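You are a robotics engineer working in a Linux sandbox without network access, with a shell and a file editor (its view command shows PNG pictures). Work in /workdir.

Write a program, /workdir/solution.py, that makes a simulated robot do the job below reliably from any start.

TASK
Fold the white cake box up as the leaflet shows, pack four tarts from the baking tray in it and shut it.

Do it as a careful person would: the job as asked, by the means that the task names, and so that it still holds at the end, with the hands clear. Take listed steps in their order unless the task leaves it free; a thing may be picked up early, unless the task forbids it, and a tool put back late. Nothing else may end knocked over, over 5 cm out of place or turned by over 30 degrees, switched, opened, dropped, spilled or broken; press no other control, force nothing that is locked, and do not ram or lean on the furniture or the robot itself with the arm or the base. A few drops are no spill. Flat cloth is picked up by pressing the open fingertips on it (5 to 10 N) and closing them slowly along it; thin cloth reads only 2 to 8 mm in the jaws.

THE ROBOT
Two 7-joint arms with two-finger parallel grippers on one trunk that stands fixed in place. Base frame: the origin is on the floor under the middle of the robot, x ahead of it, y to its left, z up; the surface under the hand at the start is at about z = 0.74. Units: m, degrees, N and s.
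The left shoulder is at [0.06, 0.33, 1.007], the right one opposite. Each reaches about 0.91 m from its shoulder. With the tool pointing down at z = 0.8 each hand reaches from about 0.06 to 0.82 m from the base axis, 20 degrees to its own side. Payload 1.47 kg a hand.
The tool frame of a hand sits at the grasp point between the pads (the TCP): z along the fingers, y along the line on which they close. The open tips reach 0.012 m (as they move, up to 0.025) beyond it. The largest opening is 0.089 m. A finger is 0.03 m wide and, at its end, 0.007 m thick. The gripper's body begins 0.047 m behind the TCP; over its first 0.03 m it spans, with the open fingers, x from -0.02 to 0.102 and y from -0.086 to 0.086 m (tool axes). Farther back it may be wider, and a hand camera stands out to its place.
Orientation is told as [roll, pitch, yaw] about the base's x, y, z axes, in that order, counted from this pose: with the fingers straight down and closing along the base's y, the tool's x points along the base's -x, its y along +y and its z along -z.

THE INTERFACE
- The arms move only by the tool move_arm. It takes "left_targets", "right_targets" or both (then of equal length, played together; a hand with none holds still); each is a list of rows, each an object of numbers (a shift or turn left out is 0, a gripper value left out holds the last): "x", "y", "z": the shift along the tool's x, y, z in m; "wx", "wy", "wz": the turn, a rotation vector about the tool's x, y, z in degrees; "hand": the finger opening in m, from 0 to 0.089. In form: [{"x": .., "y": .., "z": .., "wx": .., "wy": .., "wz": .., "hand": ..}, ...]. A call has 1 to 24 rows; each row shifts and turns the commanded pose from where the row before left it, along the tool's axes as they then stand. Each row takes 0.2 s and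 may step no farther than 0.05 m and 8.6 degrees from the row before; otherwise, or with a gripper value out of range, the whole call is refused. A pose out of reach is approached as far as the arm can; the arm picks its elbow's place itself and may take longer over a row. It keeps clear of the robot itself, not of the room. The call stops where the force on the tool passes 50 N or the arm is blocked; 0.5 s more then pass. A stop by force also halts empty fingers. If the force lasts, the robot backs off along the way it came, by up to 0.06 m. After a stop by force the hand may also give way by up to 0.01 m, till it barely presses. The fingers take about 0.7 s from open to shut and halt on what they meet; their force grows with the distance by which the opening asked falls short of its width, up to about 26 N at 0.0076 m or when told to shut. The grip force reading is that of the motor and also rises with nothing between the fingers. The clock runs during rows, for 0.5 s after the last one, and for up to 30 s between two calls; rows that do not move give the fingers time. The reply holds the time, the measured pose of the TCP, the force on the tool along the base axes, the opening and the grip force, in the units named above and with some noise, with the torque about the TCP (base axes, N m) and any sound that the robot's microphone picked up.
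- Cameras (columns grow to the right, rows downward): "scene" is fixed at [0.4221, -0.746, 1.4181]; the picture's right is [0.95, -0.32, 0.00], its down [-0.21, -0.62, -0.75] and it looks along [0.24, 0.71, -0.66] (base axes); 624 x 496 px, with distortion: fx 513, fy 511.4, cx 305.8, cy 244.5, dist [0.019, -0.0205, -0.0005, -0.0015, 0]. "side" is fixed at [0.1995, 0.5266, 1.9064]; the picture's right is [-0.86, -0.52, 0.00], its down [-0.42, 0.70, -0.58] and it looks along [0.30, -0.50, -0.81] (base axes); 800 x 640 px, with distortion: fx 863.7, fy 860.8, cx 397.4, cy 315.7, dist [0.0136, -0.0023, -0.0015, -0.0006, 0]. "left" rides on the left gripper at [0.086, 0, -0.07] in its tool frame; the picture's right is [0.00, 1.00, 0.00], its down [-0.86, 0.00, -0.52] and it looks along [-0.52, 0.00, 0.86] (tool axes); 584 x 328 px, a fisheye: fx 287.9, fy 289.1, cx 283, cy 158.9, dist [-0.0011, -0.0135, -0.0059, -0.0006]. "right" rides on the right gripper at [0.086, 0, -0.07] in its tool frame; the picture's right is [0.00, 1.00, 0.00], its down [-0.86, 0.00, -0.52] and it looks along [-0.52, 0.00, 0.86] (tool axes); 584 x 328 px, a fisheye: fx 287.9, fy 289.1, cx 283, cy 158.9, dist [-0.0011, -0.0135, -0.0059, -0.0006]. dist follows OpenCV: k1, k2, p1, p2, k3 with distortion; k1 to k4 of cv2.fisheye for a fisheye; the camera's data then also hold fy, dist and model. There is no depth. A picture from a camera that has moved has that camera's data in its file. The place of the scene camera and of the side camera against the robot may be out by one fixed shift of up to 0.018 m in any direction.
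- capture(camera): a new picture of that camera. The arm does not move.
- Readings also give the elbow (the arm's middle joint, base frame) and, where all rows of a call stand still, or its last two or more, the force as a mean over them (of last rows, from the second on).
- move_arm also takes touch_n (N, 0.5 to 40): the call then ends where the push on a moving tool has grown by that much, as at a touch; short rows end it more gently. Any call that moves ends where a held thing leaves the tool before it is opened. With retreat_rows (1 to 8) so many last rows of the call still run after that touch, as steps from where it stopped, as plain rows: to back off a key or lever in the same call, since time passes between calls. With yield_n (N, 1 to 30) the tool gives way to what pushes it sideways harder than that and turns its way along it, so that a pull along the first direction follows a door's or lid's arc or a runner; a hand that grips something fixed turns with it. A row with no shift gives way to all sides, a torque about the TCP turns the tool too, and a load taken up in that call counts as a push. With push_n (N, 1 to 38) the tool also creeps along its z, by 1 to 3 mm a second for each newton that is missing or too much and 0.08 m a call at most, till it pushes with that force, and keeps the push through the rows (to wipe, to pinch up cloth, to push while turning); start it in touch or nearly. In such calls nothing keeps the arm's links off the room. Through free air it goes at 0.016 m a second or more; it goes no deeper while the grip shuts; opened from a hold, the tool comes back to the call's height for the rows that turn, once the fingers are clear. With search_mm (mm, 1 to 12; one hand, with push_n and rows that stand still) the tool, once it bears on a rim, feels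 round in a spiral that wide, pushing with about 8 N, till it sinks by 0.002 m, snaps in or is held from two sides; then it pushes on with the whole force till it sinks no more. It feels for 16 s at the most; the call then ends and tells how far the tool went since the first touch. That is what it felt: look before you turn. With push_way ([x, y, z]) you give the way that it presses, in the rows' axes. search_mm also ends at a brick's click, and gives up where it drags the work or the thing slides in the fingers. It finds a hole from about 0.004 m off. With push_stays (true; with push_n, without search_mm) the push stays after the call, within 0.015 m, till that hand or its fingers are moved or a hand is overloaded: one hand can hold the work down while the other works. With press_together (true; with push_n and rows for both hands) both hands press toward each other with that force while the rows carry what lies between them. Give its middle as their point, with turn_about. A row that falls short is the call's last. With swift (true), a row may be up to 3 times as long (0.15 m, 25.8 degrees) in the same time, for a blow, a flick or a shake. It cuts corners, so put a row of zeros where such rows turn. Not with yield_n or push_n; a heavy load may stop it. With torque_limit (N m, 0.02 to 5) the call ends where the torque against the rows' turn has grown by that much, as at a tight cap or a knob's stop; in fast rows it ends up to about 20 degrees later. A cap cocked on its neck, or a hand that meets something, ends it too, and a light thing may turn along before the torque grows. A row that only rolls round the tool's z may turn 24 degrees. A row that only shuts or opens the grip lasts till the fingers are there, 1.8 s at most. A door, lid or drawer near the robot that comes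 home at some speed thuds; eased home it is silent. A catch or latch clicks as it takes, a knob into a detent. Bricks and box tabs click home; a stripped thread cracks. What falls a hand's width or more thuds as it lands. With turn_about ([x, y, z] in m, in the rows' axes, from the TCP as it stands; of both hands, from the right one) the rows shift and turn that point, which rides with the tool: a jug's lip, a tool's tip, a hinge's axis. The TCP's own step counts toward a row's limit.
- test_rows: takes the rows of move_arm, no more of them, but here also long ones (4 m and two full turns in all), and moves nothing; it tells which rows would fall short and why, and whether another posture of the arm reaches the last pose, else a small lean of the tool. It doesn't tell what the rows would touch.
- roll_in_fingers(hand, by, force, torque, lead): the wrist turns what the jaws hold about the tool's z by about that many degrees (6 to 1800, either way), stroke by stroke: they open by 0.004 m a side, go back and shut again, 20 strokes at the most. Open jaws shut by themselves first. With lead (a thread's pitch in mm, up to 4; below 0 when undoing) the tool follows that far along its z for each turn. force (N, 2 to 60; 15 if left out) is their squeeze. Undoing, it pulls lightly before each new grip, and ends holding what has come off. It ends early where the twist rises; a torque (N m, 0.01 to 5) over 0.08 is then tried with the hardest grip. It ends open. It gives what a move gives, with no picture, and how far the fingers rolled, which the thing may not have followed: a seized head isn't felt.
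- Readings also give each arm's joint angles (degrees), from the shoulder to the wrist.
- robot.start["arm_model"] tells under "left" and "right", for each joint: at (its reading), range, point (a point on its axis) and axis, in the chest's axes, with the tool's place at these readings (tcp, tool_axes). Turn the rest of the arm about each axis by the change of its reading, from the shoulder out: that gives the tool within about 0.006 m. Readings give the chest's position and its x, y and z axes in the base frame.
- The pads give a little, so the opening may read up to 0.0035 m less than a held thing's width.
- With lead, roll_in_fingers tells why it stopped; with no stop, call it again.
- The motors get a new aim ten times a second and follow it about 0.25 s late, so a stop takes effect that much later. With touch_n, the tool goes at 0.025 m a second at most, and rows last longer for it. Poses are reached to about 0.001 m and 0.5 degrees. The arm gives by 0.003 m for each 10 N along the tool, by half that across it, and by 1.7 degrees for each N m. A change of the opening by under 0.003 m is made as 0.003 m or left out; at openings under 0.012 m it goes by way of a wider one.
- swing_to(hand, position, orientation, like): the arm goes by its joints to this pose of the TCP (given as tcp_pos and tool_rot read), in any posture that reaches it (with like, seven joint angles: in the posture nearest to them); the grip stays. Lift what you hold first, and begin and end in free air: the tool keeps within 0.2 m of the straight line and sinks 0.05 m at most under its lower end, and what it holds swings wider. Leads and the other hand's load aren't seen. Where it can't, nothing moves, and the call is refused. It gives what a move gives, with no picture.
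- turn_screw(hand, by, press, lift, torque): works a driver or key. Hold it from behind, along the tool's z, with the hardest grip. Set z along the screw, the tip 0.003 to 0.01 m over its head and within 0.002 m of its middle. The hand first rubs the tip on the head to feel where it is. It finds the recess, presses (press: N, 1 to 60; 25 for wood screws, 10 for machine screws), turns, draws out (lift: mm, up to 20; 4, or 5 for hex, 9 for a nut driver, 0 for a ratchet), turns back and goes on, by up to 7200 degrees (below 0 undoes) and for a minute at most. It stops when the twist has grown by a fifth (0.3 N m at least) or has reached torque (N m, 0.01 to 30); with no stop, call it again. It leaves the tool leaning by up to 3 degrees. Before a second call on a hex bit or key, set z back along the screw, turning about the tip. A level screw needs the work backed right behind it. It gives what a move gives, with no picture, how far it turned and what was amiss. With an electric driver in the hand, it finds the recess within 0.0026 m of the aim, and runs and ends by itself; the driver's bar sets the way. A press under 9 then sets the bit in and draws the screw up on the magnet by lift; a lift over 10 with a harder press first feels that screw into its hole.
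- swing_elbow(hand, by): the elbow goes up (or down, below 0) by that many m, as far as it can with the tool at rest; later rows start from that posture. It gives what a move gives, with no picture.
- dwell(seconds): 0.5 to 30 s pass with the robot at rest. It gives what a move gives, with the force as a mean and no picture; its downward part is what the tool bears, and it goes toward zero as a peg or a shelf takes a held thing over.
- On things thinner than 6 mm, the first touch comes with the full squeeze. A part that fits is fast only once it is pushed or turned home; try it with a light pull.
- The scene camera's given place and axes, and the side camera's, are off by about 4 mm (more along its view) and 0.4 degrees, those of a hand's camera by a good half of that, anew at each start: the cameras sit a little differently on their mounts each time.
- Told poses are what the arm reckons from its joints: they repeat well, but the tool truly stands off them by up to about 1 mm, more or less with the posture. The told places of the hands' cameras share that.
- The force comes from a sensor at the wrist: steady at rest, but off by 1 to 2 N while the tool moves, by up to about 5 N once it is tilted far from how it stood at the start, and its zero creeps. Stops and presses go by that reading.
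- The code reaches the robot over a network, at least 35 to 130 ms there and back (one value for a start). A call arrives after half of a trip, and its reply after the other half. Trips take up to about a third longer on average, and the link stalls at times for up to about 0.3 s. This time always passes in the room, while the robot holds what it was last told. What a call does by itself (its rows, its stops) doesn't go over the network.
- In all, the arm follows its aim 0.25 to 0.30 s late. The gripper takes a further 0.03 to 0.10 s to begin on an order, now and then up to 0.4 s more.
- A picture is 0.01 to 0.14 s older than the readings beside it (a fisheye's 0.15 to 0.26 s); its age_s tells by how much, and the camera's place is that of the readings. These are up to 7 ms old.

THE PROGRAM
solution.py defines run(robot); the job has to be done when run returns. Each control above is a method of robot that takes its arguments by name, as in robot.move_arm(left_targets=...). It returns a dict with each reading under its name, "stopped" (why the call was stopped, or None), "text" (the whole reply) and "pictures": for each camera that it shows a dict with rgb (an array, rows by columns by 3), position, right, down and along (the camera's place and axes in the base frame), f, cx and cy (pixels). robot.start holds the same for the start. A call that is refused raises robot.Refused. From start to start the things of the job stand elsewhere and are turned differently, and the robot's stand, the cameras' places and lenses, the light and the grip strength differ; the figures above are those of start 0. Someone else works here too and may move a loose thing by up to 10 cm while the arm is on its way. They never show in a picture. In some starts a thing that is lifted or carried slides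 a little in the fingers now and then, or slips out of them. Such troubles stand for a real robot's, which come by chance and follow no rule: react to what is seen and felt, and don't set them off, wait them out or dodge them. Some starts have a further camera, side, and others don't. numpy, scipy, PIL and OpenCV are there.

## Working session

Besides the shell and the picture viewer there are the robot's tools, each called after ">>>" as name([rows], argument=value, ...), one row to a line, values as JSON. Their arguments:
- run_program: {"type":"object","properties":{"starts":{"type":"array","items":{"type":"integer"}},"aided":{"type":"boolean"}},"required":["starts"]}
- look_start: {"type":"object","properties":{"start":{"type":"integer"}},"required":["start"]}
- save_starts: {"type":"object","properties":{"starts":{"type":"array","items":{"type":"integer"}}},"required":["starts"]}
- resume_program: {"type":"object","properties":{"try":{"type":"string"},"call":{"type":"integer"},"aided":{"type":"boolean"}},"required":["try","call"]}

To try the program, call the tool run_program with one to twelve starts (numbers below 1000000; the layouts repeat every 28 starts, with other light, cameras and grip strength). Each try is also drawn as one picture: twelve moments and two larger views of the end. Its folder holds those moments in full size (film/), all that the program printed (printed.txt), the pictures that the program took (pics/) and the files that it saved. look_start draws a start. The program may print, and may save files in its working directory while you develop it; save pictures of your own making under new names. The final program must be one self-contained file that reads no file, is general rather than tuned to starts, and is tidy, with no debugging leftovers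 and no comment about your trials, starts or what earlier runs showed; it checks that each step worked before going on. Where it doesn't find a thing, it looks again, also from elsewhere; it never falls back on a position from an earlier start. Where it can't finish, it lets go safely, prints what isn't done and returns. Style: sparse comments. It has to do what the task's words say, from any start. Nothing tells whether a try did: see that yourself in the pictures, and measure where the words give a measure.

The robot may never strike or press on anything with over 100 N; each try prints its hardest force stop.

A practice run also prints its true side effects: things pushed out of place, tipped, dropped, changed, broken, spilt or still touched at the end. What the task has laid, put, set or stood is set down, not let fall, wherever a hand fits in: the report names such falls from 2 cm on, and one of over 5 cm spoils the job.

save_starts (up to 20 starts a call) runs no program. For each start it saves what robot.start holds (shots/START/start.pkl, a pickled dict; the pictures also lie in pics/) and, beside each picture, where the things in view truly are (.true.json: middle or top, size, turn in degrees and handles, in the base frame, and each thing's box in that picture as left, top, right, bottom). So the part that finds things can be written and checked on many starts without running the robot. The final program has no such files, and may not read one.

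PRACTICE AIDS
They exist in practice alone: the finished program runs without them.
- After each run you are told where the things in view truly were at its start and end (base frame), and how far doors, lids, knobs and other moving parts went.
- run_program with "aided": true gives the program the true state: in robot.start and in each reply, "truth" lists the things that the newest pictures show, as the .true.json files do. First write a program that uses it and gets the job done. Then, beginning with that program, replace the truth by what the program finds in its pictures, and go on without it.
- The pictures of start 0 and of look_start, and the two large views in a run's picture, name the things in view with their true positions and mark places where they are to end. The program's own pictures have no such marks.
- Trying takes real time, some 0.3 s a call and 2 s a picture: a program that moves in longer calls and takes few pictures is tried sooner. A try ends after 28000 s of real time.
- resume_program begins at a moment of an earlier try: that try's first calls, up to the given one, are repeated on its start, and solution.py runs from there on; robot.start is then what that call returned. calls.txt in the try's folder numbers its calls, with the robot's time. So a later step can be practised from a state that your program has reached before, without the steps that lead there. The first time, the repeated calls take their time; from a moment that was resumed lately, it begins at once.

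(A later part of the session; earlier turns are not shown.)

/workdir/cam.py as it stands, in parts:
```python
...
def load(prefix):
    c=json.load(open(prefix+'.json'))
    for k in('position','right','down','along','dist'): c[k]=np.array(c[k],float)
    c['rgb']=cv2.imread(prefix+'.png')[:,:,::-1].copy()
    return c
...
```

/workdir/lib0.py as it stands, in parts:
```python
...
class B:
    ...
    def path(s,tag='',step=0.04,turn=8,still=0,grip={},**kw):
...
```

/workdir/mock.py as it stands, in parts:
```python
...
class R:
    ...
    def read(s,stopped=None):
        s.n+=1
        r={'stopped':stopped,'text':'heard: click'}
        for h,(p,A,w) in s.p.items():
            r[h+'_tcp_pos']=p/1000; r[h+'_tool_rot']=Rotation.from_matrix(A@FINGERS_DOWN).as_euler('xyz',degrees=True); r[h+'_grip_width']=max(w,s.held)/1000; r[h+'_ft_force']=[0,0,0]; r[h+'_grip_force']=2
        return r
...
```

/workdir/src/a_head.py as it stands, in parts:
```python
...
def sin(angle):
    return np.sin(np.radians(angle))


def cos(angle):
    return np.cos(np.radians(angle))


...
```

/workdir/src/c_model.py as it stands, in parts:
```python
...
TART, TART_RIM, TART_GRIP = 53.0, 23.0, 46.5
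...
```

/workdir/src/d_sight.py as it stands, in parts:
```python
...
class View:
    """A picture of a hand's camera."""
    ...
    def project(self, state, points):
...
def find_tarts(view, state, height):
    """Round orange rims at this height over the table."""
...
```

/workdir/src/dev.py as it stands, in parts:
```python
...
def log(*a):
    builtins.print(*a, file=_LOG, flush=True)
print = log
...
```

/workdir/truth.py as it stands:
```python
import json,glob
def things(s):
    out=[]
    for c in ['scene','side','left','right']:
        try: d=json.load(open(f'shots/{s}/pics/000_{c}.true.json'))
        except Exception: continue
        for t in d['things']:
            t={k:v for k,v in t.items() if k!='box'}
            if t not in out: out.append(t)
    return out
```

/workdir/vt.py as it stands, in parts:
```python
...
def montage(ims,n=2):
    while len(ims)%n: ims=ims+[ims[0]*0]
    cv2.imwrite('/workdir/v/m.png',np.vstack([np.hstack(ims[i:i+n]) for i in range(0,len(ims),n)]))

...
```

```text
truly, parts that move: white cake box right back ear turns from 90 (shut) to 0 (open) degrees: 0 at the start, -5.4 to 170.7 on the way, 89.3 at the end; white cake box right lid wing turns from 90 (shut) to 0 (open) degrees: 0 at the start, 0 to 172 on the way, 91.4 at the end; white cake box right side turns from 90 (shut) to 0 (open) degrees: 0 at the start, 0 to 137.2 on the way, 89 at the end; white cake box back wall turns from 90 (shut) to 0 (open) degrees: -0 at the start, -2.1 to 90.6 on the way, 87.1 at the end; white cake box lid turns from 90 (shut) to 0 (open) degrees: 0 at the start, -0.8 to 93.1 on the way, 93 at the end; white cake box right front ear turns from 90 (shut) to 0 (open) degrees: -0 at the start, -5.4 to 146.1 on the way, 89.5 at the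 end; white cake box lid flap turns from 90 (shut) to 0 (open) degrees: 0 at the start, -14.3 to 110.8 on the way, 86.4 at the end; white cake box left back ear turns from 90 (shut) to 0 (open) degrees: 0 at the start, -1 to 169.7 on the way, 89.3 at the end

start 18: the program ran to its end; ended at 699 s after 428 calls; force stops 0; side effects: none; picture: runs/040_start18/film.png
truly, at the start (base frame, m): white cake box middle [0.619, -0.133, 0.748], turned 146.0 degrees; tart middle [0.766, 0.197, 0.763], turned 126.0 degrees; white cake box inside top [0.618, -0.134, 0.75], turned 146.0 degrees; tart middle [0.64, 0.218, 0.763], turned -114.0 degrees; tart middle [0.693, 0.145, 0.763], turned 166.0 degrees; tart middle [0.713, 0.27, 0.763], turned -154.0 degrees; white cake box right back ear middle [0.474, -0.164, 0.748], turned to 0.0 degrees (shut 90.0, open 0.0); white cake box right side middle [0.534, -0.075, 0.748], turned to 0.0 degrees (shut 90.0, open 0.0); white cake box right lid wing middle [0.421, -0.257, 0.748], turned to 0.0 degrees (shut 90.0, open 0.0); white cake box back wall middle [0.558, -0.222, 0.748], turned to -0.0 degrees (shut 90.0, open 0.0); white cake box right front ear middle [0.597, 0.016, 0.748], turned to -0.0 degrees (shut 90.0, open 0.0); white cake box lid middle [0.5, -0.307, 0.748], turned to 0.0 degrees (shut 90.0, open 0.0); white cake box front wall middle [0.68, -0.044, 0.748], turned to -0.0 degrees (shut 90.0, open 0.0); white cake box left back ear middle [0.643, -0.28, 0.748], turned to 0.0 degrees (shut 90.0, open 0.0); white cake box wall top middle [0.695, -0.023, 0.748], turned to -0.0 degrees (shut 90.0, open 0.0); white cake box left side middle [0.704, -0.191, 0.748], turned to 0.0 degrees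 (shut 90.0, open 0.0)
truly, at the end (base frame, m): white cake box middle [0.456, -0.101, 0.748], turned 180.0 degrees; tart middle [0.424, -0.137, 0.762], turned -112.0 degrees; white cake box inside top [0.456, -0.103, 0.75], turned 180.0 degrees; tart middle [0.488, -0.138, 0.762], turned 166.0 degrees; tart middle [0.423, -0.071, 0.762], turned -157.0 degrees; tart middle [0.49, -0.069, 0.762], turned -175.0 degrees; white cake box wall top middle [0.456, -0.018, 0.792], turned to 81.6 degrees (shut 90.0, open 0.0); white cake box lid middle [0.456, -0.108, 0.791], turned to 93.0 degrees (shut 90.0, open 0.0); white cake box lid flap middle [0.456, -0.026, 0.774], turned to 86.5 degrees (shut 90.0, open 0.0); white cake box back wall middle [0.456, -0.189, 0.77], turned to 87.1 degrees (shut 90.0, open 0.0); white cake box inner wall middle [0.456, -0.021, 0.771], turned to 97.3 degrees (shut 90.0, open 0.0); white cake box front wall middle [0.456, -0.014, 0.77], turned to 89.4 degrees (shut 90.0, open 0.0); white cake box right back ear middle [0.398, -0.184, 0.77], turned to 89.5 degrees (shut 90.0, open 0.0); white cake box right front ear middle [0.402, -0.018, 0.77], turned to 89.5 degrees (shut 90.0, open 0.0); white cake box left back ear middle [0.513, -0.185, 0.77], turned to 89.5 degrees (shut 90.0, open 0.0); white cake box left front ear middle [0.511, -0.018, 0.77], turned to 89.5 degrees (shut 90.0, open 0.0)
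truly, parts that move: white cake box right back ear turns from 90 (shut) to 0 (open) degrees: 0 at the start, -4.4 to 170 on the way, 89.5 at the end; white cake box right side turns from 90 (shut) to 0 (open) degrees: 0 at the start, 0 to 136.7 on the way, 88.7 at the end; white cake box right lid wing turns from 90 (shut) to 0 (open) degrees: 0 at the start, 0 to 172 on the way, 91.3 at the end; white cake box back wall turns from 90 (shut) to 0 (open) degrees: -0 at the start, -2 to 90.6 on the way, 87.1 at the end; white cake box right front ear turns from 90 (shut) to 0 (open) degrees: -0 at the start, -4.4 to 145.5 on the way, 89.5 at the end; white cake box lid turns from 90 (shut) to 0 (open) degrees: 0 at the start, -0.8 to 93 on the way, 93 at the end; white cake box front wall turns from 90 (shut) to 0 (open) degrees: -0 at the start, -0 to 90.6 on the way, 89.4 at the end; white cake box left back ear turns from 90 (shut) to 0 (open) degrees: 0 at the start, -0.6 to 170.4 on the way, 89.5 at the end

start 19: the program ran to its end; ended at 665 s after 404 calls; force stops 0; side effects: none; picture: runs/040_start19/film.png
truly, at the start (base frame, m): white cake box middle [0.661, -0.205, 0.748], turned 176.0 degrees; tart middle [0.635, 0.276, 0.763], turned -144.0 degrees; white cake box inside top [0.661, -0.207, 0.749], turned 176.0 degrees; tart middle [0.572, 0.212, 0.763], turned -104.0 degrees; tart middle [0.636, 0.149, 0.763], turned 176.0 degrees; tart middle [0.699, 0.214, 0.763], turned 136.0 degrees; white cake box right side middle [0.558, -0.198, 0.748], turned to 0.0 degrees (shut 90.0, open 0.0); white cake box right front ear middle [0.566, -0.088, 0.748], turned to -0.0 degrees (shut 90.0, open 0.0); white cake box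 right back ear middle [0.551, -0.305, 0.748], turned to 0.0 degrees (shut 90.0, open 0.0); white cake box front wall middle [0.668, -0.097, 0.748], turned to -0.0 degrees (shut 90.0, open 0.0); white cake box back wall middle [0.654, -0.313, 0.748], turned to -0.0 degrees (shut 90.0, open 0.0); white cake box wall top middle [0.67, -0.072, 0.748], turned to -0.0 degrees (shut 90.0, open 0.0); white cake box inner wall middle [0.672, -0.048, 0.748], turned to 0.0 degrees (shut 90.0, open 0.0); white cake box right lid wing middle [0.553, -0.412, 0.748], turned to 0.0 degrees (shut 90.0, open 0.0); white cake box lid middle [0.647, -0.416, 0.748], turned to 0.0 degrees (shut 90.0, open 0.0); white cake box left side middle [0.764, -0.212, 0.748], turned to 0.0 degrees (shut 90.0, open 0.0)
truly, at the end (base frame, m): white cake box middle [0.458, -0.102, 0.748], turned 180.0 degrees; white cake box inside top [0.458, -0.104, 0.749], turned 180.0 degrees; tart middle [0.426, -0.072, 0.762], turned -144.0 degrees; white cake box wall top middle [0.458, -0.019, 0.791], turned to 88.1 degrees (shut 90.0, open 0.0); white cake box lid middle [0.458, -0.109, 0.791], turned to 93.0 degrees (shut 90.0, open 0.0); white cake box back wall middle [0.458, -0.19, 0.769], turned to 87.1 degrees (shut 90.0, open 0.0); white cake box lid flap middle [0.458, -0.027, 0.773], turned to 86.4 degrees (shut 90.0, open 0.0); white cake box front wall middle [0.458, -0.015, 0.769], turned to 89.3 degrees (shut 90.0, open 0.0); white cake box inner wall middle [0.458, -0.022, 0.77], turned to 90.9 degrees (shut 90.0, open 0.0); white cake box left back ear middle [0.515, -0.186, 0.769], turned to 89.3 degrees (shut 90.0, open 0.0); white cake box right back ear middle [0.4, -0.185, 0.769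], turned to 89.3 degrees (shut 90.0, open 0.0); white cake box left front ear middle [0.513, -0.019, 0.77], turned to 89.5 degrees (shut 90.0, open 0.0); white cake box right front ear middle [0.403, -0.018, 0.77], turned to 89.5 degrees (shut 90.0, open 0.0); white cake box left lid wing middle [0.534, -0.107, 0.774], turned to 91.6 degrees (shut 90.0, open 0.0); white cake box right lid wing middle [0.381, -0.106, 0.774], turned to 91.7 degrees (shut 90.0, open 0.0); white cake box left side middle [0.54, -0.102, 0.769], turned to 89.1 degrees (shut 90.0, open 0.0)
truly, parts that move: white cake box right side turns from 90 (shut) to 0 (open) degrees: 0 at the start, 0 to 137.1 on the way, 89 at the end; white cake box right front ear turns from 90 (shut) to 0 (open) degrees: -0 at the start, -5.5 to 146 on the way, 89.5 at the end; white cake box right back ear turns from 90 (shut) to 0 (open) degrees: 0 at the start, -5.5 to 171.8 on the way, 89.3 at the end; white cake box front wall turns from 90 (shut) to 0 (open) degrees: -0 at the start, -0 to 90.6 on the way, 89.3 at the end; white cake box back wall turns from 90 (shut) to 0 (open) degrees: -0 at the start, -2.3 to 90.6 on the way, 87.1 at the end; white cake box wall top turns from 90 (shut) to 0 (open) degrees: -0 at the start, -0 to 98.9 on the way, 88.1 at the end; white cake box inner wall turns from 90 (shut) to 0 (open) degrees: 0 at the start, 0 to 108.4 on the way, 90.9 at the end; white cake box right lid wing turns from 90 (shut) to 0 (open) degrees: 0 at the start, 0 to 172 on the way, 91.7 at the end

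start 21: the program ran to its end; ended at 865 s after 572 calls; force stops 0; side effects: none; picture: runs/040_start21/film.png
truly, at the start (base frame, m): white cake box middle [0.653, -0.21, 0.734], turned 52.0 degrees; tart middle [0.705, 0.224, 0.749], turned 169.0 degrees; white cake box inside top [0.651, -0.209, 0.735], turned 52.0 degrees; tart middle [0.687, 0.136, 0.749], turned -151.0 degrees; tart middle [0.599, 0.153, 0.749], turned -71.0 degrees; tart middle [0.616, 0.241, 0.749], turned -111.0 degrees; white cake box left lid wing middle [0.426, -0.152, 0.734], turned to 0.0 degrees (shut 90.0, open 0.0); white cake box lid middle [0.486, -0.08, 0.734], turned to 0.0 degrees (shut 90.0, open 0.0); white cake box left back ear middle [0.504, -0.225, 0.734], turned to 0.0 degrees (shut 90.0, open 0.0); white cake box back wall middle [0.567, -0.144, 0.734], turned to -0.0 degrees (shut 90.0, open 0.0); white cake box lid flap middle [0.409, -0.019, 0.734], turned to 0.0 degrees (shut 90.0, open 0.0); white cake box right lid wing middle [0.542, -0.005, 0.734], turned to 0.0 degrees (shut 90.0, open 0.0); white cake box right back ear middle [0.632, -0.063, 0.734], turned to 0.0 degrees (shut 90.0, open 0.0); white cake box left side middle [0.589, -0.292, 0.734], turned to 0.0 degrees (shut 90.0, open 0.0); baking tray middle [0.652, 0.188, 0.736], turned 169.0 degrees; white cake box right side middle [0.716, -0.129, 0.734], turned to 0.0 degrees (shut 90.0, open 0.0)
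truly, at the end (base frame, m): white cake box middle [0.457, -0.101, 0.734], turned 180.0 degrees; tart middle [0.422, -0.136, 0.748], turned -73.0 degrees; white cake box inside top [0.457, -0.103, 0.735], turned 180.0 degrees; tart middle [0.489, -0.136, 0.748], turned -154.0 degrees; tart middle [0.424, -0.068, 0.748], turned -111.0 degrees; tart middle [0.489, -0.069, 0.748], turned 170.0 degrees; white cake box wall top middle [0.457, -0.017, 0.777], turned to 88.4 degrees (shut 90.0, open 0.0); white cake box lid middle [0.457, -0.108, 0.776], turned to 93.1 degrees (shut 90.0, open 0.0); white cake box lid flap middle [0.457, -0.026, 0.759], turned to 86.3 degrees (shut 90.0, open 0.0); white cake box back wall middle [0.456, -0.189, 0.755], turned to 87.1 degrees (shut 90.0, open 0.0); white cake box front wall middle [0.457, -0.014, 0.755], turned to 89.3 degrees (shut 90.0, open 0.0); white cake box inner wall middle [0.457, -0.021, 0.756], turned to 90.6 degrees (shut 90.0, open 0.0); white cake box right back ear middle [0.399, -0.184, 0.755], turned to 89.3 degrees (shut 90.0, open 0.0); white cake box right front ear middle [0.402, -0.017, 0.756], turned to 89.5 degrees (shut 90.0, open 0.0); white cake box left back ear middle [0.514, -0.185, 0.755], turned to 89.3 degrees (shut 90.0, open 0.0); white cake box left front ear middle [0.511, -0.018, 0.756], turned to 89.5 degrees (shut 90.0, open 0.0)
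truly, parts that move: white cake box left lid wing turns from 90 (shut) to 0 (open) degrees: 0 at the start, 0 to 172 on the way, 91.3 at the end; white cake box lid turns from 90 (shut) to 0 (open) degrees: 0 at the start, -0.8 to 93.1 on the way, 93.1 at the end; white cake box left back ear turns from 90 (shut) to 0 (open) degrees: 0 at the start, -0.7 to 168.5 on the way, 89.3 at the end; white cake box back wall turns from 90 (shut) to 0 (open) degrees: -0 at the start, -1.9 to 90.6 on the way, 87.1 at the end; white cake box lid flap turns from 90 (shut) to 0 (open) degrees: 0 at the start, -15.4 to 109.9 on the way, 86.3 at the end; white cake box right lid wing turns from 90 (shut) to 0 (open) degrees: 0 at the start, -0.1 to 172 on the way, 91.1 at the end; white cake box right back ear turns from 90 (shut) to 0 (open) degrees: 0 at the start, -4.1 to 170.6 on the way, 89.3 at the end; white cake box left side turns from 90 (shut) to 0 (open) degrees: 0 at the start, 0 to 134.5 on the way, 89 at the end

start 25: the program ran to its end; ended at 636 s after 402 calls; force stops 0; side effects: none; picture: runs/040_start25/film.png
truly, at the start (base frame, m): white cake box middle [0.64, -0.181, 0.736], turned -172.0 degrees; tart middle [0.528, 0.128, 0.751], turned -102.0 degrees; white cake box inside top [0.64, -0.183, 0.738], turned -172.0 degrees; tart middle [0.595, 0.068, 0.751], turned 178.0 degrees; tart middle [0.655, 0.135, 0.751], turned 138.0 degrees; tart middle [0.588, 0.195, 0.751], turned -142.0 degrees; white cake box right back ear middle [0.552, -0.302, 0.736], turned to 0.0 degrees (shut 90.0, open 0.0); white cake box back wall middle [0.654, -0.289, 0.736], turned to -0.0 degrees (shut 90.0, open 0.0); white cake box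 right lid wing middle [0.576, -0.406, 0.736], turned to 0.0 degrees (shut 90.0, open 0.0); white cake box right side middle [0.537, -0.195, 0.736], turned to 0.0 degrees (shut 90.0, open 0.0); white cake box lid middle [0.668, -0.391, 0.736], turned to 0.0 degrees (shut 90.0, open 0.0); white cake box left back ear middle [0.756, -0.274, 0.736], turned to 0.0 degrees (shut 90.0, open 0.0); white cake box left lid wing middle [0.761, -0.381, 0.736], turned to 0.0 degrees (shut 90.0, open 0.0); white cake box left side middle [0.742, -0.167, 0.736], turned to 0.0 degrees (shut 90.0, open 0.0); white cake box lid flap middle [0.681, -0.488, 0.736], turned to 0.0 degrees (shut 90.0, open 0.0); white cake box right front ear middle [0.523, -0.086, 0.736], turned to -0.0 degrees (shut 90.0, open 0.0)
truly, at the end (base frame, m): white cake box middle [0.457, -0.104, 0.736], turned -180.0 degrees; tart middle [0.424, -0.14, 0.75], turned -102.0 degrees; white cake box inside top [0.457, -0.106, 0.738], turned -180.0 degrees; white cake box wall top middle [0.456, -0.021, 0.779], turned to 88.6 degrees (shut 90.0, open 0.0); white cake box lid middle [0.457, -0.111, 0.779], turned to 93.2 degrees (shut 90.0, open 0.0); white cake box lid flap middle [0.456, -0.029, 0.761], turned to 86.2 degrees (shut 90.0, open 0.0); white cake box back wall middle [0.457, -0.192, 0.758], turned to 87.1 degrees (shut 90.0, open 0.0); white cake box front wall middle [0.456, -0.017, 0.758], turned to 89.3 degrees (shut 90.0, open 0.0); white cake box inner wall middle [0.456, -0.024, 0.758], turned to 90.4 degrees (shut 90.0, open 0.0); white cake box right back ear middle [0.4, -0.188, 0.758], turned to 89.3 degrees (shut 90.0, open 0.0); white cake box left back ear middle [0.514, -0.187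, 0.758], turned to 89.3 degrees (shut 90.0, open 0.0); white cake box left front ear middle [0.511, -0.02, 0.758], turned to 89.5 degrees (shut 90.0, open 0.0); white cake box right front ear middle [0.402, -0.021, 0.758], turned to 89.5 degrees (shut 90.0, open 0.0); white cake box right lid wing middle [0.38, -0.109, 0.762], turned to 90.2 degrees (shut 90.0, open 0.0); white cake box left lid wing middle [0.534, -0.108, 0.762], turned to 90.2 degrees (shut 90.0, open 0.0); white cake box right side middle [0.375, -0.104, 0.758], turned to 89.1 degrees (shut 90.0, open 0.0)
truly, parts that move: white cake box right back ear turns from 90 (shut) to 0 (open) degrees: 0 at the start, -5.2 to 170.6 on the way, 89.3 at the end; white cake box back wall turns from 90 (shut) to 0 (open) degrees: -0 at the start, -1.9 to 90.6 on the way, 87.1 at the end; white cake box right lid wing turns from 90 (shut) to 0 (open) degrees: 0 at the start, -0.1 to 171.3 on the way, 90.2 at the end; white cake box right side turns from 90 (shut) to 0 (open) degrees: 0 at the start, 0 to 137.1 on the way, 89.1 at the end; white cake box lid turns from 90 (shut) to 0 (open) degrees: 0 at the start, -0.9 to 93.2 on the way, 93.2 at the end; white cake box left back ear turns from 90 (shut) to 0 (open) degrees: 0 at the start, -0.5 to 168.3 on the way, 89.3 at the end; white cake box left lid wing turns from 90 (shut) to 0 (open) degrees: 0 at the start, 0 to 172 on the way, 90.2 at the end; white cake box left side turns from 90 (shut) to 0 (open) degrees: 0 at the start, 0 to 134.4 on the way, 89 at the end
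```

```bash
cd /workdir && ./L 040 'Trouble|!|DONE|Error' | grep -v -E "left the tool|click" | cut -c1-170
```

```text
#### 040_start1 02:37:39 calls 407
DONE 649s
#### 040_start10 02:37:39 calls 436
Trouble with "pack four tarts": no further tart is to be seen.
Trouble with "pack four tarts": no further tart is to be seen.
DONE 670s
#### 040_start11 02:37:39 calls 171
Trouble with "fold up the first side": the edge slipped off the finger.
Trouble with "fold up the first side": the edge slipped off the finger.
Trouble with "fold up the first side": the edge slipped off the finger.
Trouble with "fold up the first side": the edge slipped off the finger.
#### 040_start17 02:37:39 calls 407
DONE 660s
#### 040_start18 02:37:39 calls 428
DONE 699s
#### 040_start19 02:37:39 calls 404
DONE 665s
#### 040_start2 02:37:39 calls 467
Trouble with "fold up the first side": the edge slipped off the finger.
Trouble with "pack four tarts": no further tart is to be seen.
Trouble with "pack four tarts": no further tart is to be seen.
Trouble with "pack four tarts": no further tart is to be seen.
#### 040_start21 02:37:39 calls 572
Trouble with "pack four tarts": the tarts do not come to stand in their places.
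DONE 865s
#### 040_start25 02:37:39 calls 402
DONE 636s
#### 040_start4 02:37:39 calls 439
Trouble with "shut the lid": the lid does not lie shut.
DONE 702s
```

```bash
cd /workdir && sed -n '/first side/,$p' runs/040_start11/log.txt | grep -v -E "fit|rouble" | cut -c1-150 | head -16; for s in 1 2 4 10 17 18 19 21 25; do echo "-- $s"; grep -E "^[0-9]+ (edge|lift) " runs/040_start$s/log.txt | cut -c1-90 | awk '{printf "%s | ", $0} END {print ""}' | sed 's/box([^)]*) //g'; done; grep -E "packed|Trouble" runs/040_start21/log.txt | sed 's/L(.*box([^)]*)//' | cut -c1-120; sed -n '/shut the lid/,$p' runs/040_start4/log.txt | grep -v flap | cut -c1-140 | head -16
```

```text
== 42 68s fold up the first side
49 hold L(-45,1,8)F(-2,2,29) R(102,23,78)F(-0,0,0) box(-0,2,0) 
53 table R(91,22,3)F(-0,0,0)w79.9 box(1,1,0) 
54 edge R(82,22,1)F(14,-1,6)w82.5 box(-0,1,0) 
   ! 55 stopped in row 4 (right hand): the held thing left the tool
   ! 57 stopped in row 4 (right hand): the held thing left the tool
   ! 59 stopped in row 4 (right hand): the held thing left the tool
   ! 61 stopped in row 4 (right hand): the held thing left the tool
   ! 63 stopped in row 4 (right hand): the held thing left the tool
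   ! 65 stopped in row 4 (right hand): the held thing left the tool
66 lift R(52,25,3)F(0,-0,2)w79.7 box(-2,2,1) 
== 75 117s fold up the first side
85 hold L(-45,0,7)F(-3,2,29) R(102,22,78)F(-0,0,-0) box(0,2,-0) 
89 table R(91,22,3)F(-0,0,1)w79.9 box(1,1,0) 
90 edge R(83,22,1)F(13,-1,6)w82.5 box(-0,1,0) 
   ! 91 stopped in row 4 (right hand): the held thing left the tool
-- 1
53 edge R(82,22,1)F(12,0,4)w83.6  | 57 lift R(62,24,36)F(10,3,4)w83.3 rs=54  | 82 edge R(-82,23,5)F(-13,1,-1)w82.9 ls=5  | 85 lift R(-65,24,34)F(-10,2,4)w83.3 ls=50  | 
-- 2
53 edge R(82,22,1)F(13,1,4)w82.9  | 67 lift R(53,24,4)F(1,-1,1)w80.3  | 91 edge R(82,22,1)F(12,-1,4)w82.9  | 95 lift R(63,24,36)F(11,3,6)w82.9 rs=54  | 120 edge R(-83,23,6)F(-12,0,-0)w81.9 ls=5  | 123 lift R(-67,23,34)F(-11,1,5)w82.6 ls=49  | 
-- 4
54 edge R(82,22,1)F(13,-1,4)w83.1  | 58 lift R(63,23,36)F(10,2,6)w82.8 rs=54  | 84 edge R(-82,22,6)F(-12,0,0)w82.5 ls=5  | 87 lift R(-65,22,34)F(-11,1,4)w82.8 ls=50  | 
-- 10
53 edge R(82,21,1)F(13,-2,4)w82.8  | 57 lift R(63,24,35)F(10,2,5)w82.3 rs=53  | 82 edge R(-83,23,5)F(-12,0,-0)w82.3 ls=6  | 85 lift R(-66,23,34)F(-10,1,6)w82.3 ls=51  | 
-- 17
54 edge R(82,22,1)F(12,-1,5)w82.8  | 58 lift R(64,24,35)F(10,2,5)w82.4 rs=53  | 82 edge R(-82,22,5)F(-14,-1,-1)w82.4 ls=5  | 85 lift R(-67,23,34)F(-11,1,5)w82.4 ls=49  | 
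-- 18
66 edge R(82,22,1)F(13,-1,5)w82.7  | 70 lift R(63,23,36)F(10,2,5)w82.5 rs=52  | 94 edge R(-82,23,5)F(-12,0,0)w82.5 ls=5  | 97 lift R(-67,24,33)F(-11,1,5)w82.5 ls=49  | 
-- 19
53 edge R(82,22,1)F(13,-1,4)w82.9  | 57 lift R(63,24,36)F(10,3,5)w82.4 rs=53  | 82 edge R(-83,22,5)F(-13,-0,-0)w82.4 ls=5  | 85 lift R(-67,23,33)F(-11,1,5)w82.4 ls=49  | 
-- 21
91 edge R(82,22,1)F(12,0,5)w82.8  | 95 lift R(62,23,36)F(10,4,5)w82.3 rs=54  | 120 edge R(-82,21,5)F(-14,1,-1)w82.3 ls=5  | 124 lift R(-65,22,35)F(-11,2,6)w82.8 ls=53  | 
-- 25
53 edge R(82,22,0)F(12,-1,4)w83.3  | 57 lift R(63,24,35)F(9,2,4)w82.3 rs=53  | 82 edge R(-82,22,3)F(-12,0,0)w82.8 ls=3  | 85 lift R(-66,23,32)F(-11,2,4)w83.3 ls=48  | 
326 packed   []
337 packed   []
348 packed   []
359 packed   []
370 packed   []
381 packed   []
392 packed   []
403 packed   []
414 packed   []
425 packed   []
Trouble with "pack four tarts": the tarts do not come to stand in their places.
440 packed   []
451 packed   []
470 packed   [[33.0, 34.0]]
489 packed   [[-32.0, 34.0], [34.0, 35.0]]
509 packed   [[-32.0, 35.0], [32.0, -32.0], [34.0, 34.0]]
529 packed   [[-33.0, 34.0], [32.0, -33.0], [33.0, 34.0], [-32.0, -31.0]]
== 365 577s shut the lid
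368   fit q0.85 (455,-104,180) err(-0.7,2.6,0.2,-0.1)
371 hold L(-2,-83,44)F(3,-3,10) R(0,319,48)F(-0,1,-0) box(-1,4,-0) 
373 lid R(1,41,112)F(-0,1,1) box(-1,4,-0) bw=91 l=40 
376 lid L(0,-153,175)F(-0,-0,-1) R(0,41,75)F(1,1,2) box(-1,3,-0) lbe=90 l=59 rbe=90 
378   fit q0.74 (456,-107,180) err(0.1,-0.0,0.2,0.2) bw~93/91 l~57/59
380 take L(0,-57,103)F(-0,-0,0)w47.7 box(0,-0,0) l=64 
394 press L(-0,-67,45)F(2,-2,10)w42.5 R(0,135,61)F(-0,0,-0) box(0,-4,0) bw=87 l=93 lf=87 
402   fit q0.98 (456,-102,180) err(0.2,0.7,0.2,0.1) bw~89/87 l~88/93 lf~68/86
405   fit q0.92 (456,-101,180) err(0.4,2.1,0.2,0.3) lf~87/86
407   fit q0.98 (457,-101,180) err(0.5,2.5,0.2,0.3) fw~92/89 bw~85/87 l~93/93
408 checked L(-0,-109,240)F(0,-0,-1) R(0,82,241)F(-0,0,-0) box(1,2,0) 
Trouble with "shut the lid": the lid does not lie shut.
408 trouble box(1,2,0) 
== 411 654s shut the lid
415   fit q0.97 (456,-100,180) err(0.2,3.4,0.2,0.3)
```

```bash
cd /workdir && sed -n '/pack four/,$p' runs/040_start21/log.txt | head -6 | cut -c1-140; sed -n '327,338p' runs/040_start21/calls.txt | awk '{printf "%s ", $4}'; echo; cat vt.py; sed -n '/pack four/,$p' runs/040_start2/log.txt | grep -E "packed|Trou" | sed 's/L(.*box([^)]*)//' | cut -c1-100 | head -8;  sed -n '/pack four/,$p' runs/040_start10/log.txt | grep -E "packed|Trou" | sed 's/L(.*box([^)]*)//' | cut -c1-100
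```

```text
== 321 520s pack four tarts
325   fit q0.96 (456,-106,180) err(-0.7,0.1,0.3,0.2) bw~24 lf~49/52 rbe~89/87 rlw~91
326 packed L(1,-10,134)F(0,-0,0)w65.5 R(-60,200,229)F(0,1,-0) box(-1,0,0)  []
332 down L(-143,-259,28)F(1,-0,1)w65.5 box(-1,0,0)  [-142. -259.    0.]
336   fit q0.96 (456,-106,180) err(-1.0,-0.1,0.3,0.2)
337 packed L(1,-10,133)F(0,0,0)w65.5 box(-1,-0,0)  []
move_arm capture move_arm capture move_arm move_arm move_arm move_arm capture capture capture move_arm 
import glob,json,time,sys,pickle
for f in sorted(glob.glob('/workdir/src/[a-d]_*.py')): exec(open(f).read())
from cam import load
from truth import things
def overlay(view,state,scale=2,reach=3):
    im=cv2.resize(np.ascontiguousarray(view.lens['rgb'][:,:,::-1]),None,fx=scale,fy=scale,interpolation=cv2.INTER_CUBIC)
    h=cv2.resize(view.hidden,None,fx=scale,fy=scale)>0; im[h]=im[h]//2+np.array([60,0,60],np.uint8)
    P=view.project(state,card_shape(state)[0]); T=lambda p:((p+0.5)*scale-0.5)
    for o in np.split(P,PANEL_ENDS[:-1]): cv2.polylines(im,[np.round(T(o)*16).astype(np.int32)],True,(0,0,255),1,cv2.LINE_AA,4)
    e=view.edges(state,reach)
    if e:
        for p,f in zip(e.pixels,e.found): cv2.circle(im,tuple(np.round(T(p)).astype(int).tolist()),2,(0,200,0) if f else (0,255,255),-1)
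    return im
def montage(ims,n=2):
    while len(ims)%n: ims=ims+[ims[0]*0]
    cv2.imwrite('/workdir/v/m.png',np.vstack([np.hstack(ims[i:i+n]) for i in range(0,len(ims),n)]))

def flat_state(): return Sight(None).state
def note_fit(*a): pass
_J={}
def get_fit(run,n):
    d=glob.glob(f'/workdir/runs/{run}*')[0]
    _,st,vs,slack=[f for f in pickle.load(open(d+'/fits.pkl','rb')) if f[0]==n][0]
    if d not in _J: _J[d]={f[:-5]:np.array(json.load(open(f))['position']) for f in sorted(glob.glob(d+'/pics/*.json')) if 'true' not in f}
    views=[]
    for hand,pos,hid in vs:
        c=[p for p,q in _J[d].items() if p.endswith(hand) and np.abs(q-pos).max()<1e-4]
        p=min(c,key=lambda p:abs(int(p.split('/')[-1].split('_')[0])-n))
        v=View(hand,load(p)); v.name=p; v.hidden|=np.unpackbits(hid).reshape(v.size); v.warmth[v.hidden>0]=np.nan; views.append(v)
    return views,st,slack
324 packed   []
343 packed   [[33.0, 36.0]]
362 packed   [[33.0, 36.0]]
387 packed   [[33.0, 35.0], [-51.0, 31.0]]
393 packed box(1,0,0)  [[33.0, 36.0], [-51.0, 31.0]]
399 packed box(1,-0,0)  [[33.0, 35.0]]
424 packed   [[33.0, 36.0]]
Trouble with "pack four tarts": no further tart is to be seen.
283 packed   []
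302 packed   [[33.0, 32.0]]
321 packed   [[32.0, 31.0], [-32.0, 34.0]]
340 packed   [[35.0, -30.0], [32.0, 32.0], [-32.0, 34.0]]
359 packed   [[34.0, -30.0], [32.0, 32.0], [-32.0, 34.0]]
Trouble with "pack four tarts": no further tart is to be seen.
376 packed   [[34.0, -31.0], [32.0, 32.0], [-32.0, 34.0]]
Trouble with "pack four tarts": no further tart is to be seen.
393 packed   [[35.0, -30.0], [33.0, 33.0], [-32.0, 34.0], [-33.0, -31.0]]
```

```bash
cd /workdir && cat > tt.py <<'E'
"""collect left pictures with tarts' truth from runs"""
from vt import *
import os
def pics(run):
    d=f'/workdir/runs/{run}'; F=pickle.load(open(d+'/fits.pkl','rb')); st=F[-1][1]
    calls=[l.split() for l in open(d+'/calls.txt')]; caps=[int(c[0]) for c in calls if c[-1]=='capture']
    ps=[p[:-4] for p in sorted(glob.glob(d+'/pics/*.png')) if not os.path.basename(p).startswith('000')]
    assert len(ps)==len(caps),(len(ps),len(caps))
    fitn={f[0] for f in F}
    return st,[(n,p) for n,p in zip(caps,ps) if p.endswith('left') and n+1 not in caps]
E
python3 - <<'E'
from tt import *
ims=[]
for run,ns in (('040_start21',(328,330)),('040_start2',(362,)),('040_start10',(359,))):
    st,P=pics(run); P=dict(P)
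    for n in ns:
        v=View('left',load(P[n])); im=np.ascontiguousarray(v.lens['rgb'][:,:,::-1])
        for t in find_tarts(v,st,TART_RIM):
            print(run,n,t.round()); a=np.arange(0,360,10); cv2.polylines(im,[v.project(st,t+np.c_[26.5*cos(a),26.5*sin(a),23+0*a]).astype(np.int32)],True,(0,255,0))
        ims.append(im)
montage(ims)
print(glob.glob('/workdir/runs/040_start10/pics/*true*')[:3])
E
```

```text
040_start21 328 [616. 241. 732.]
040_start21 328 [599. 153. 732.]
040_start21 328 [686. 136. 732.]
040_start21 328 [703. 224. 732.]
040_start21 330 [599. 153. 732.]
040_start21 330 [706. 224. 732.]
040_start2 362 [ 423. -142.  741.]
040_start10 359 [420. -78. 736.]
040_start10 359 [ 422. -140.  736.]
040_start10 359 [ 486. -143.  736.]
[]
```

View /workdir/v/m.png

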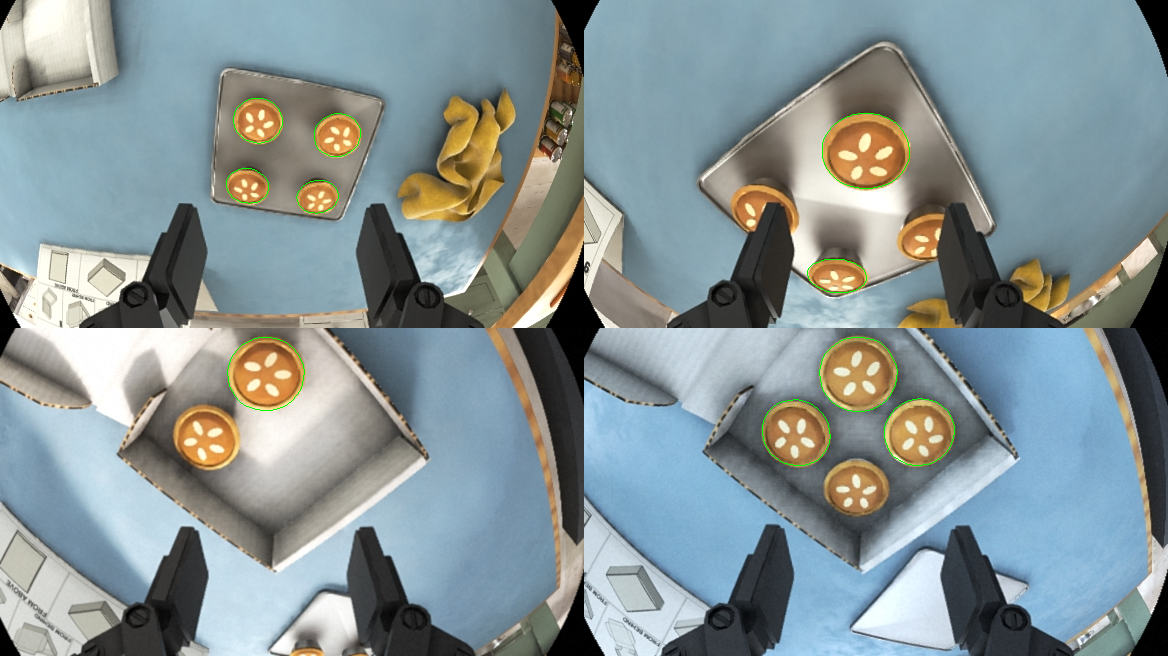

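```bash
cd /workdir && grep -h " down " runs/040_start21/log.txt | sed 's/box.*//' | tr '\n' ' '; echo; grep -h " down " runs/040_start{1,2,4,10,17,18,19,25}/log.txt | sed -E 's/.*,([0-9]+)\)F.*/\1/' | tr '\n' ' '; echo; grep -h " took " runs/040_*/log.txt | awk '{printf "%s/%s ", $(NF-1), $NF}'; echo; sed -n '329,334p' runs/040_start21/calls.txt; python3 - <<'E'
from tt import *
st,P=pics('040_start21'); P=dict(P); print(json.load(open(P[330]+'.json')))
E
```

```text
332 down L(-143,-259,28)F(1,-0,1)w65.5  343 down L(-173,-261,27)F(1,-0,0)w65.5  354 down L(-172,-259,26)F(0,0,0)w65.5  365 down L(-173,-260,26)F(1,-0,1)w65.5  376 down L(-173,-260,26)F(0,-0,0)w65.5  387 down L(-174,-261,26)F(0,-0,0)w65.5  398 down L(-172,-258,26)F(1,-0,0)w65.5  409 down L(-173,-259,25)F(1,-0,1)w65.5  420 down L(-174,-259,26)F(0,-0,1)w66.0  431 down L(-173,-259,25)F(0,0,0)w66.0  446 down L(-173,-259,23)F(0,-0,0)w67.2  457 down L(-173,-261,13)F(0,-0,0)w67.2  476 down L(-243,-239,12)F(0,-0,1)w65.5  495 down L(-159,-347,13)F(0,-0,1)w66.7  515 down L(-247,-331,14)F(0,0,1)w67.2  
13 13 13 13 13 13 14 12 13 13 12 13 13 12 13 13 13 13 13 14 13 13 13 13 13 14 13 12 12 12 13 13 
48.1/2.4 47.7/2.0 48.1/2.7 48.1/2.4 47.1/1.7 46.7/2.6 47.6/2.3 47.6/2.3 47.5/2.0 47.5/2.9 47.5/3.5 47.9/3.0 47.2/3.4 47.6/3.6 48.0/3.3 47.2/3.3 46.7/3.2 47.3/2.9 47.3/3.0 48.1/2.9 47.7/2.9 47.7/3.4 47.4/3.9 47.7/3.2 47.6/3.2 47.1/3.5 47.1/2.6 47.6/2.6 46.4/3.1 47.3/2.3 47.5/2.3 46.8/2.7 47.1/2.6 47.1/2.6 46.5/2.7 45.9/3.2 
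329 534.3 s move_arm
330 534.3 s capture
331 535.6 s move_arm
332 537.9 s move_arm
333 539.3 s move_arm
334 541.9 s move_arm
{'position': [0.5387, 0.0907, 0.9064], 'right': [-0.708, 0.7062, 0.0017], 'down': [0.6034, 0.6038, 0.521], 'along': [0.3669, 0.3698, -0.8536], 'f': 287.9, 'cx': 283.0, 'cy': 158.9, 'fy': 289.1, 'dist': [-0.0011, -0.0135, -0.0059, -0.0006], 'model': 'fisheye', 'age_s': 0.213}
```

```bash
cd /workdir && for s in 1 2 4 10 17 18 19 21 25; do echo -n "$s: "; grep -E "^[0-9]+ (press|locked) " runs/040_start$s/log.txt | head -2 | sed -E 's/locked.*box/locked box/' | tr '\n' ' '; echo -n $(grep -c again runs/040_start$s/log.txt) " "; grep -E "^[0-9]+ flap " runs/040_start$s/log.txt | head -6 | grep -o "lf=[0-9]*" | tail -1; done; echo; for s in 1 2 4 10 17 18 19 21 25; do python3 - <<E
import re,numpy as np
L=open('/workdir/runs/040_start$s/log.txt').read()
L=L[L.index('first side'):]
e=np.array([[float(x) for x in m.split(',')] for m in re.findall(r'err\(([^)]*)\)',L)]); q=np.array([float(x) for x in re.findall(r'fit q([\d.]+)',L)])
print($s,'mean',e.mean(0).round(1),'max',abs(e).max(0),'q',np.sort(q)[:4])
E
done
```

```text
1: 200 press L(-1,-81,47)F(1,-1,25) box(-2,2,-0) fw=91 iw=96 wt=84  205 locked box(-2,1,0)  2 0  lf=107
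2: 237 press L(-1,-81,46)F(0,0,23) box(-1,0,0) iw=96 wt=83  242 locked box(-1,0,-0)  2 0  4: 200 press L(0,-81,45)F(3,-2,24) box(-1,-0,-0) fw=91 iw=90 wt=89  205 locked box(-1,0,0)  2 0  lf=113
10: 198 press L(0,-81,46)F(2,-0,24) box(-1,-1,0) iw=91 wt=88  203 locked box(-1,-1,-0)  2 0  lf=111
17: 199 press L(-0,-81,46)F(3,-1,23) box(-0,-0,0) fw=91 iw=91 wt=88  204 locked box(-1,-1,-0)  2 0  lf=111
18: 210 press L(-0,-80,46)F(1,1,24) box(-0,1,0) iw=96 wt=82  215 locked box(-1,0,-1)  2 0  lf=111
19: 199 press L(-0,-81,45)F(2,0,24) box(-1,0,0) fw=90 iw=91 lfe=90 wt=88  204 locked box(-1,0,-0)  2 0  lf=112
21: 239 press L(-0,-81,46)F(2,-1,24) box(-2,-1,-1) iw=90 wt=89  244 locked box(-3,-2,-0)  2 0  lf=109
25: 199 press L(-0,-81,46)F(1,0,24) box(1,-1,-0) iw=91 lfe=91 wt=88  204 locked box(-0,0,-1)  2 0  lf=110

1 mean [-0.3  0.2 -0.4  0.2] max [2.7 2.7 0.4 0.9] q [0.79 0.83 0.83 0.83]
2 mean [ 0.2  0.2  0.1 -0. ] max [2.9 2.2 0.8 0.8] q [0.85 0.85 0.89 0.91]
4 mean [-0.   1.2  0.2  0. ] max [0.9 3.4 0.2 0.4] q [0.74 0.82 0.85 0.86]
10 mean [-0.4 -0.9 -0.8  0.1] max [1.7 1.9 1.2 0.5] q [0.8  0.83 0.85 0.87]
17 mean [ 0.  -0.2  0.   0.2] max [1.5 2.1 0.  0.7] q [0.64 0.75 0.77 0.78]
18 mean [-0.2  0.2 -0.4  0.1] max [1.  2.  0.4 0.6] q [0.81 0.82 0.86 0.88]
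19 mean [-0.2 -0.2  0.3  0.2] max [1.4 1.1 0.3 0.6] q [0.82 0.83 0.85 0.85]
21 mean [-0.8 -0.5  0.3  0. ] max [2.5 2.5 0.3 0.6] q [0.73 0.81 0.82 0.84]
25 mean [ 0.1 -0.3 -0.6 -0.1] max [1.6 1.5 0.6 0.6] q [0.79 0.8  0.81 0.81]
```

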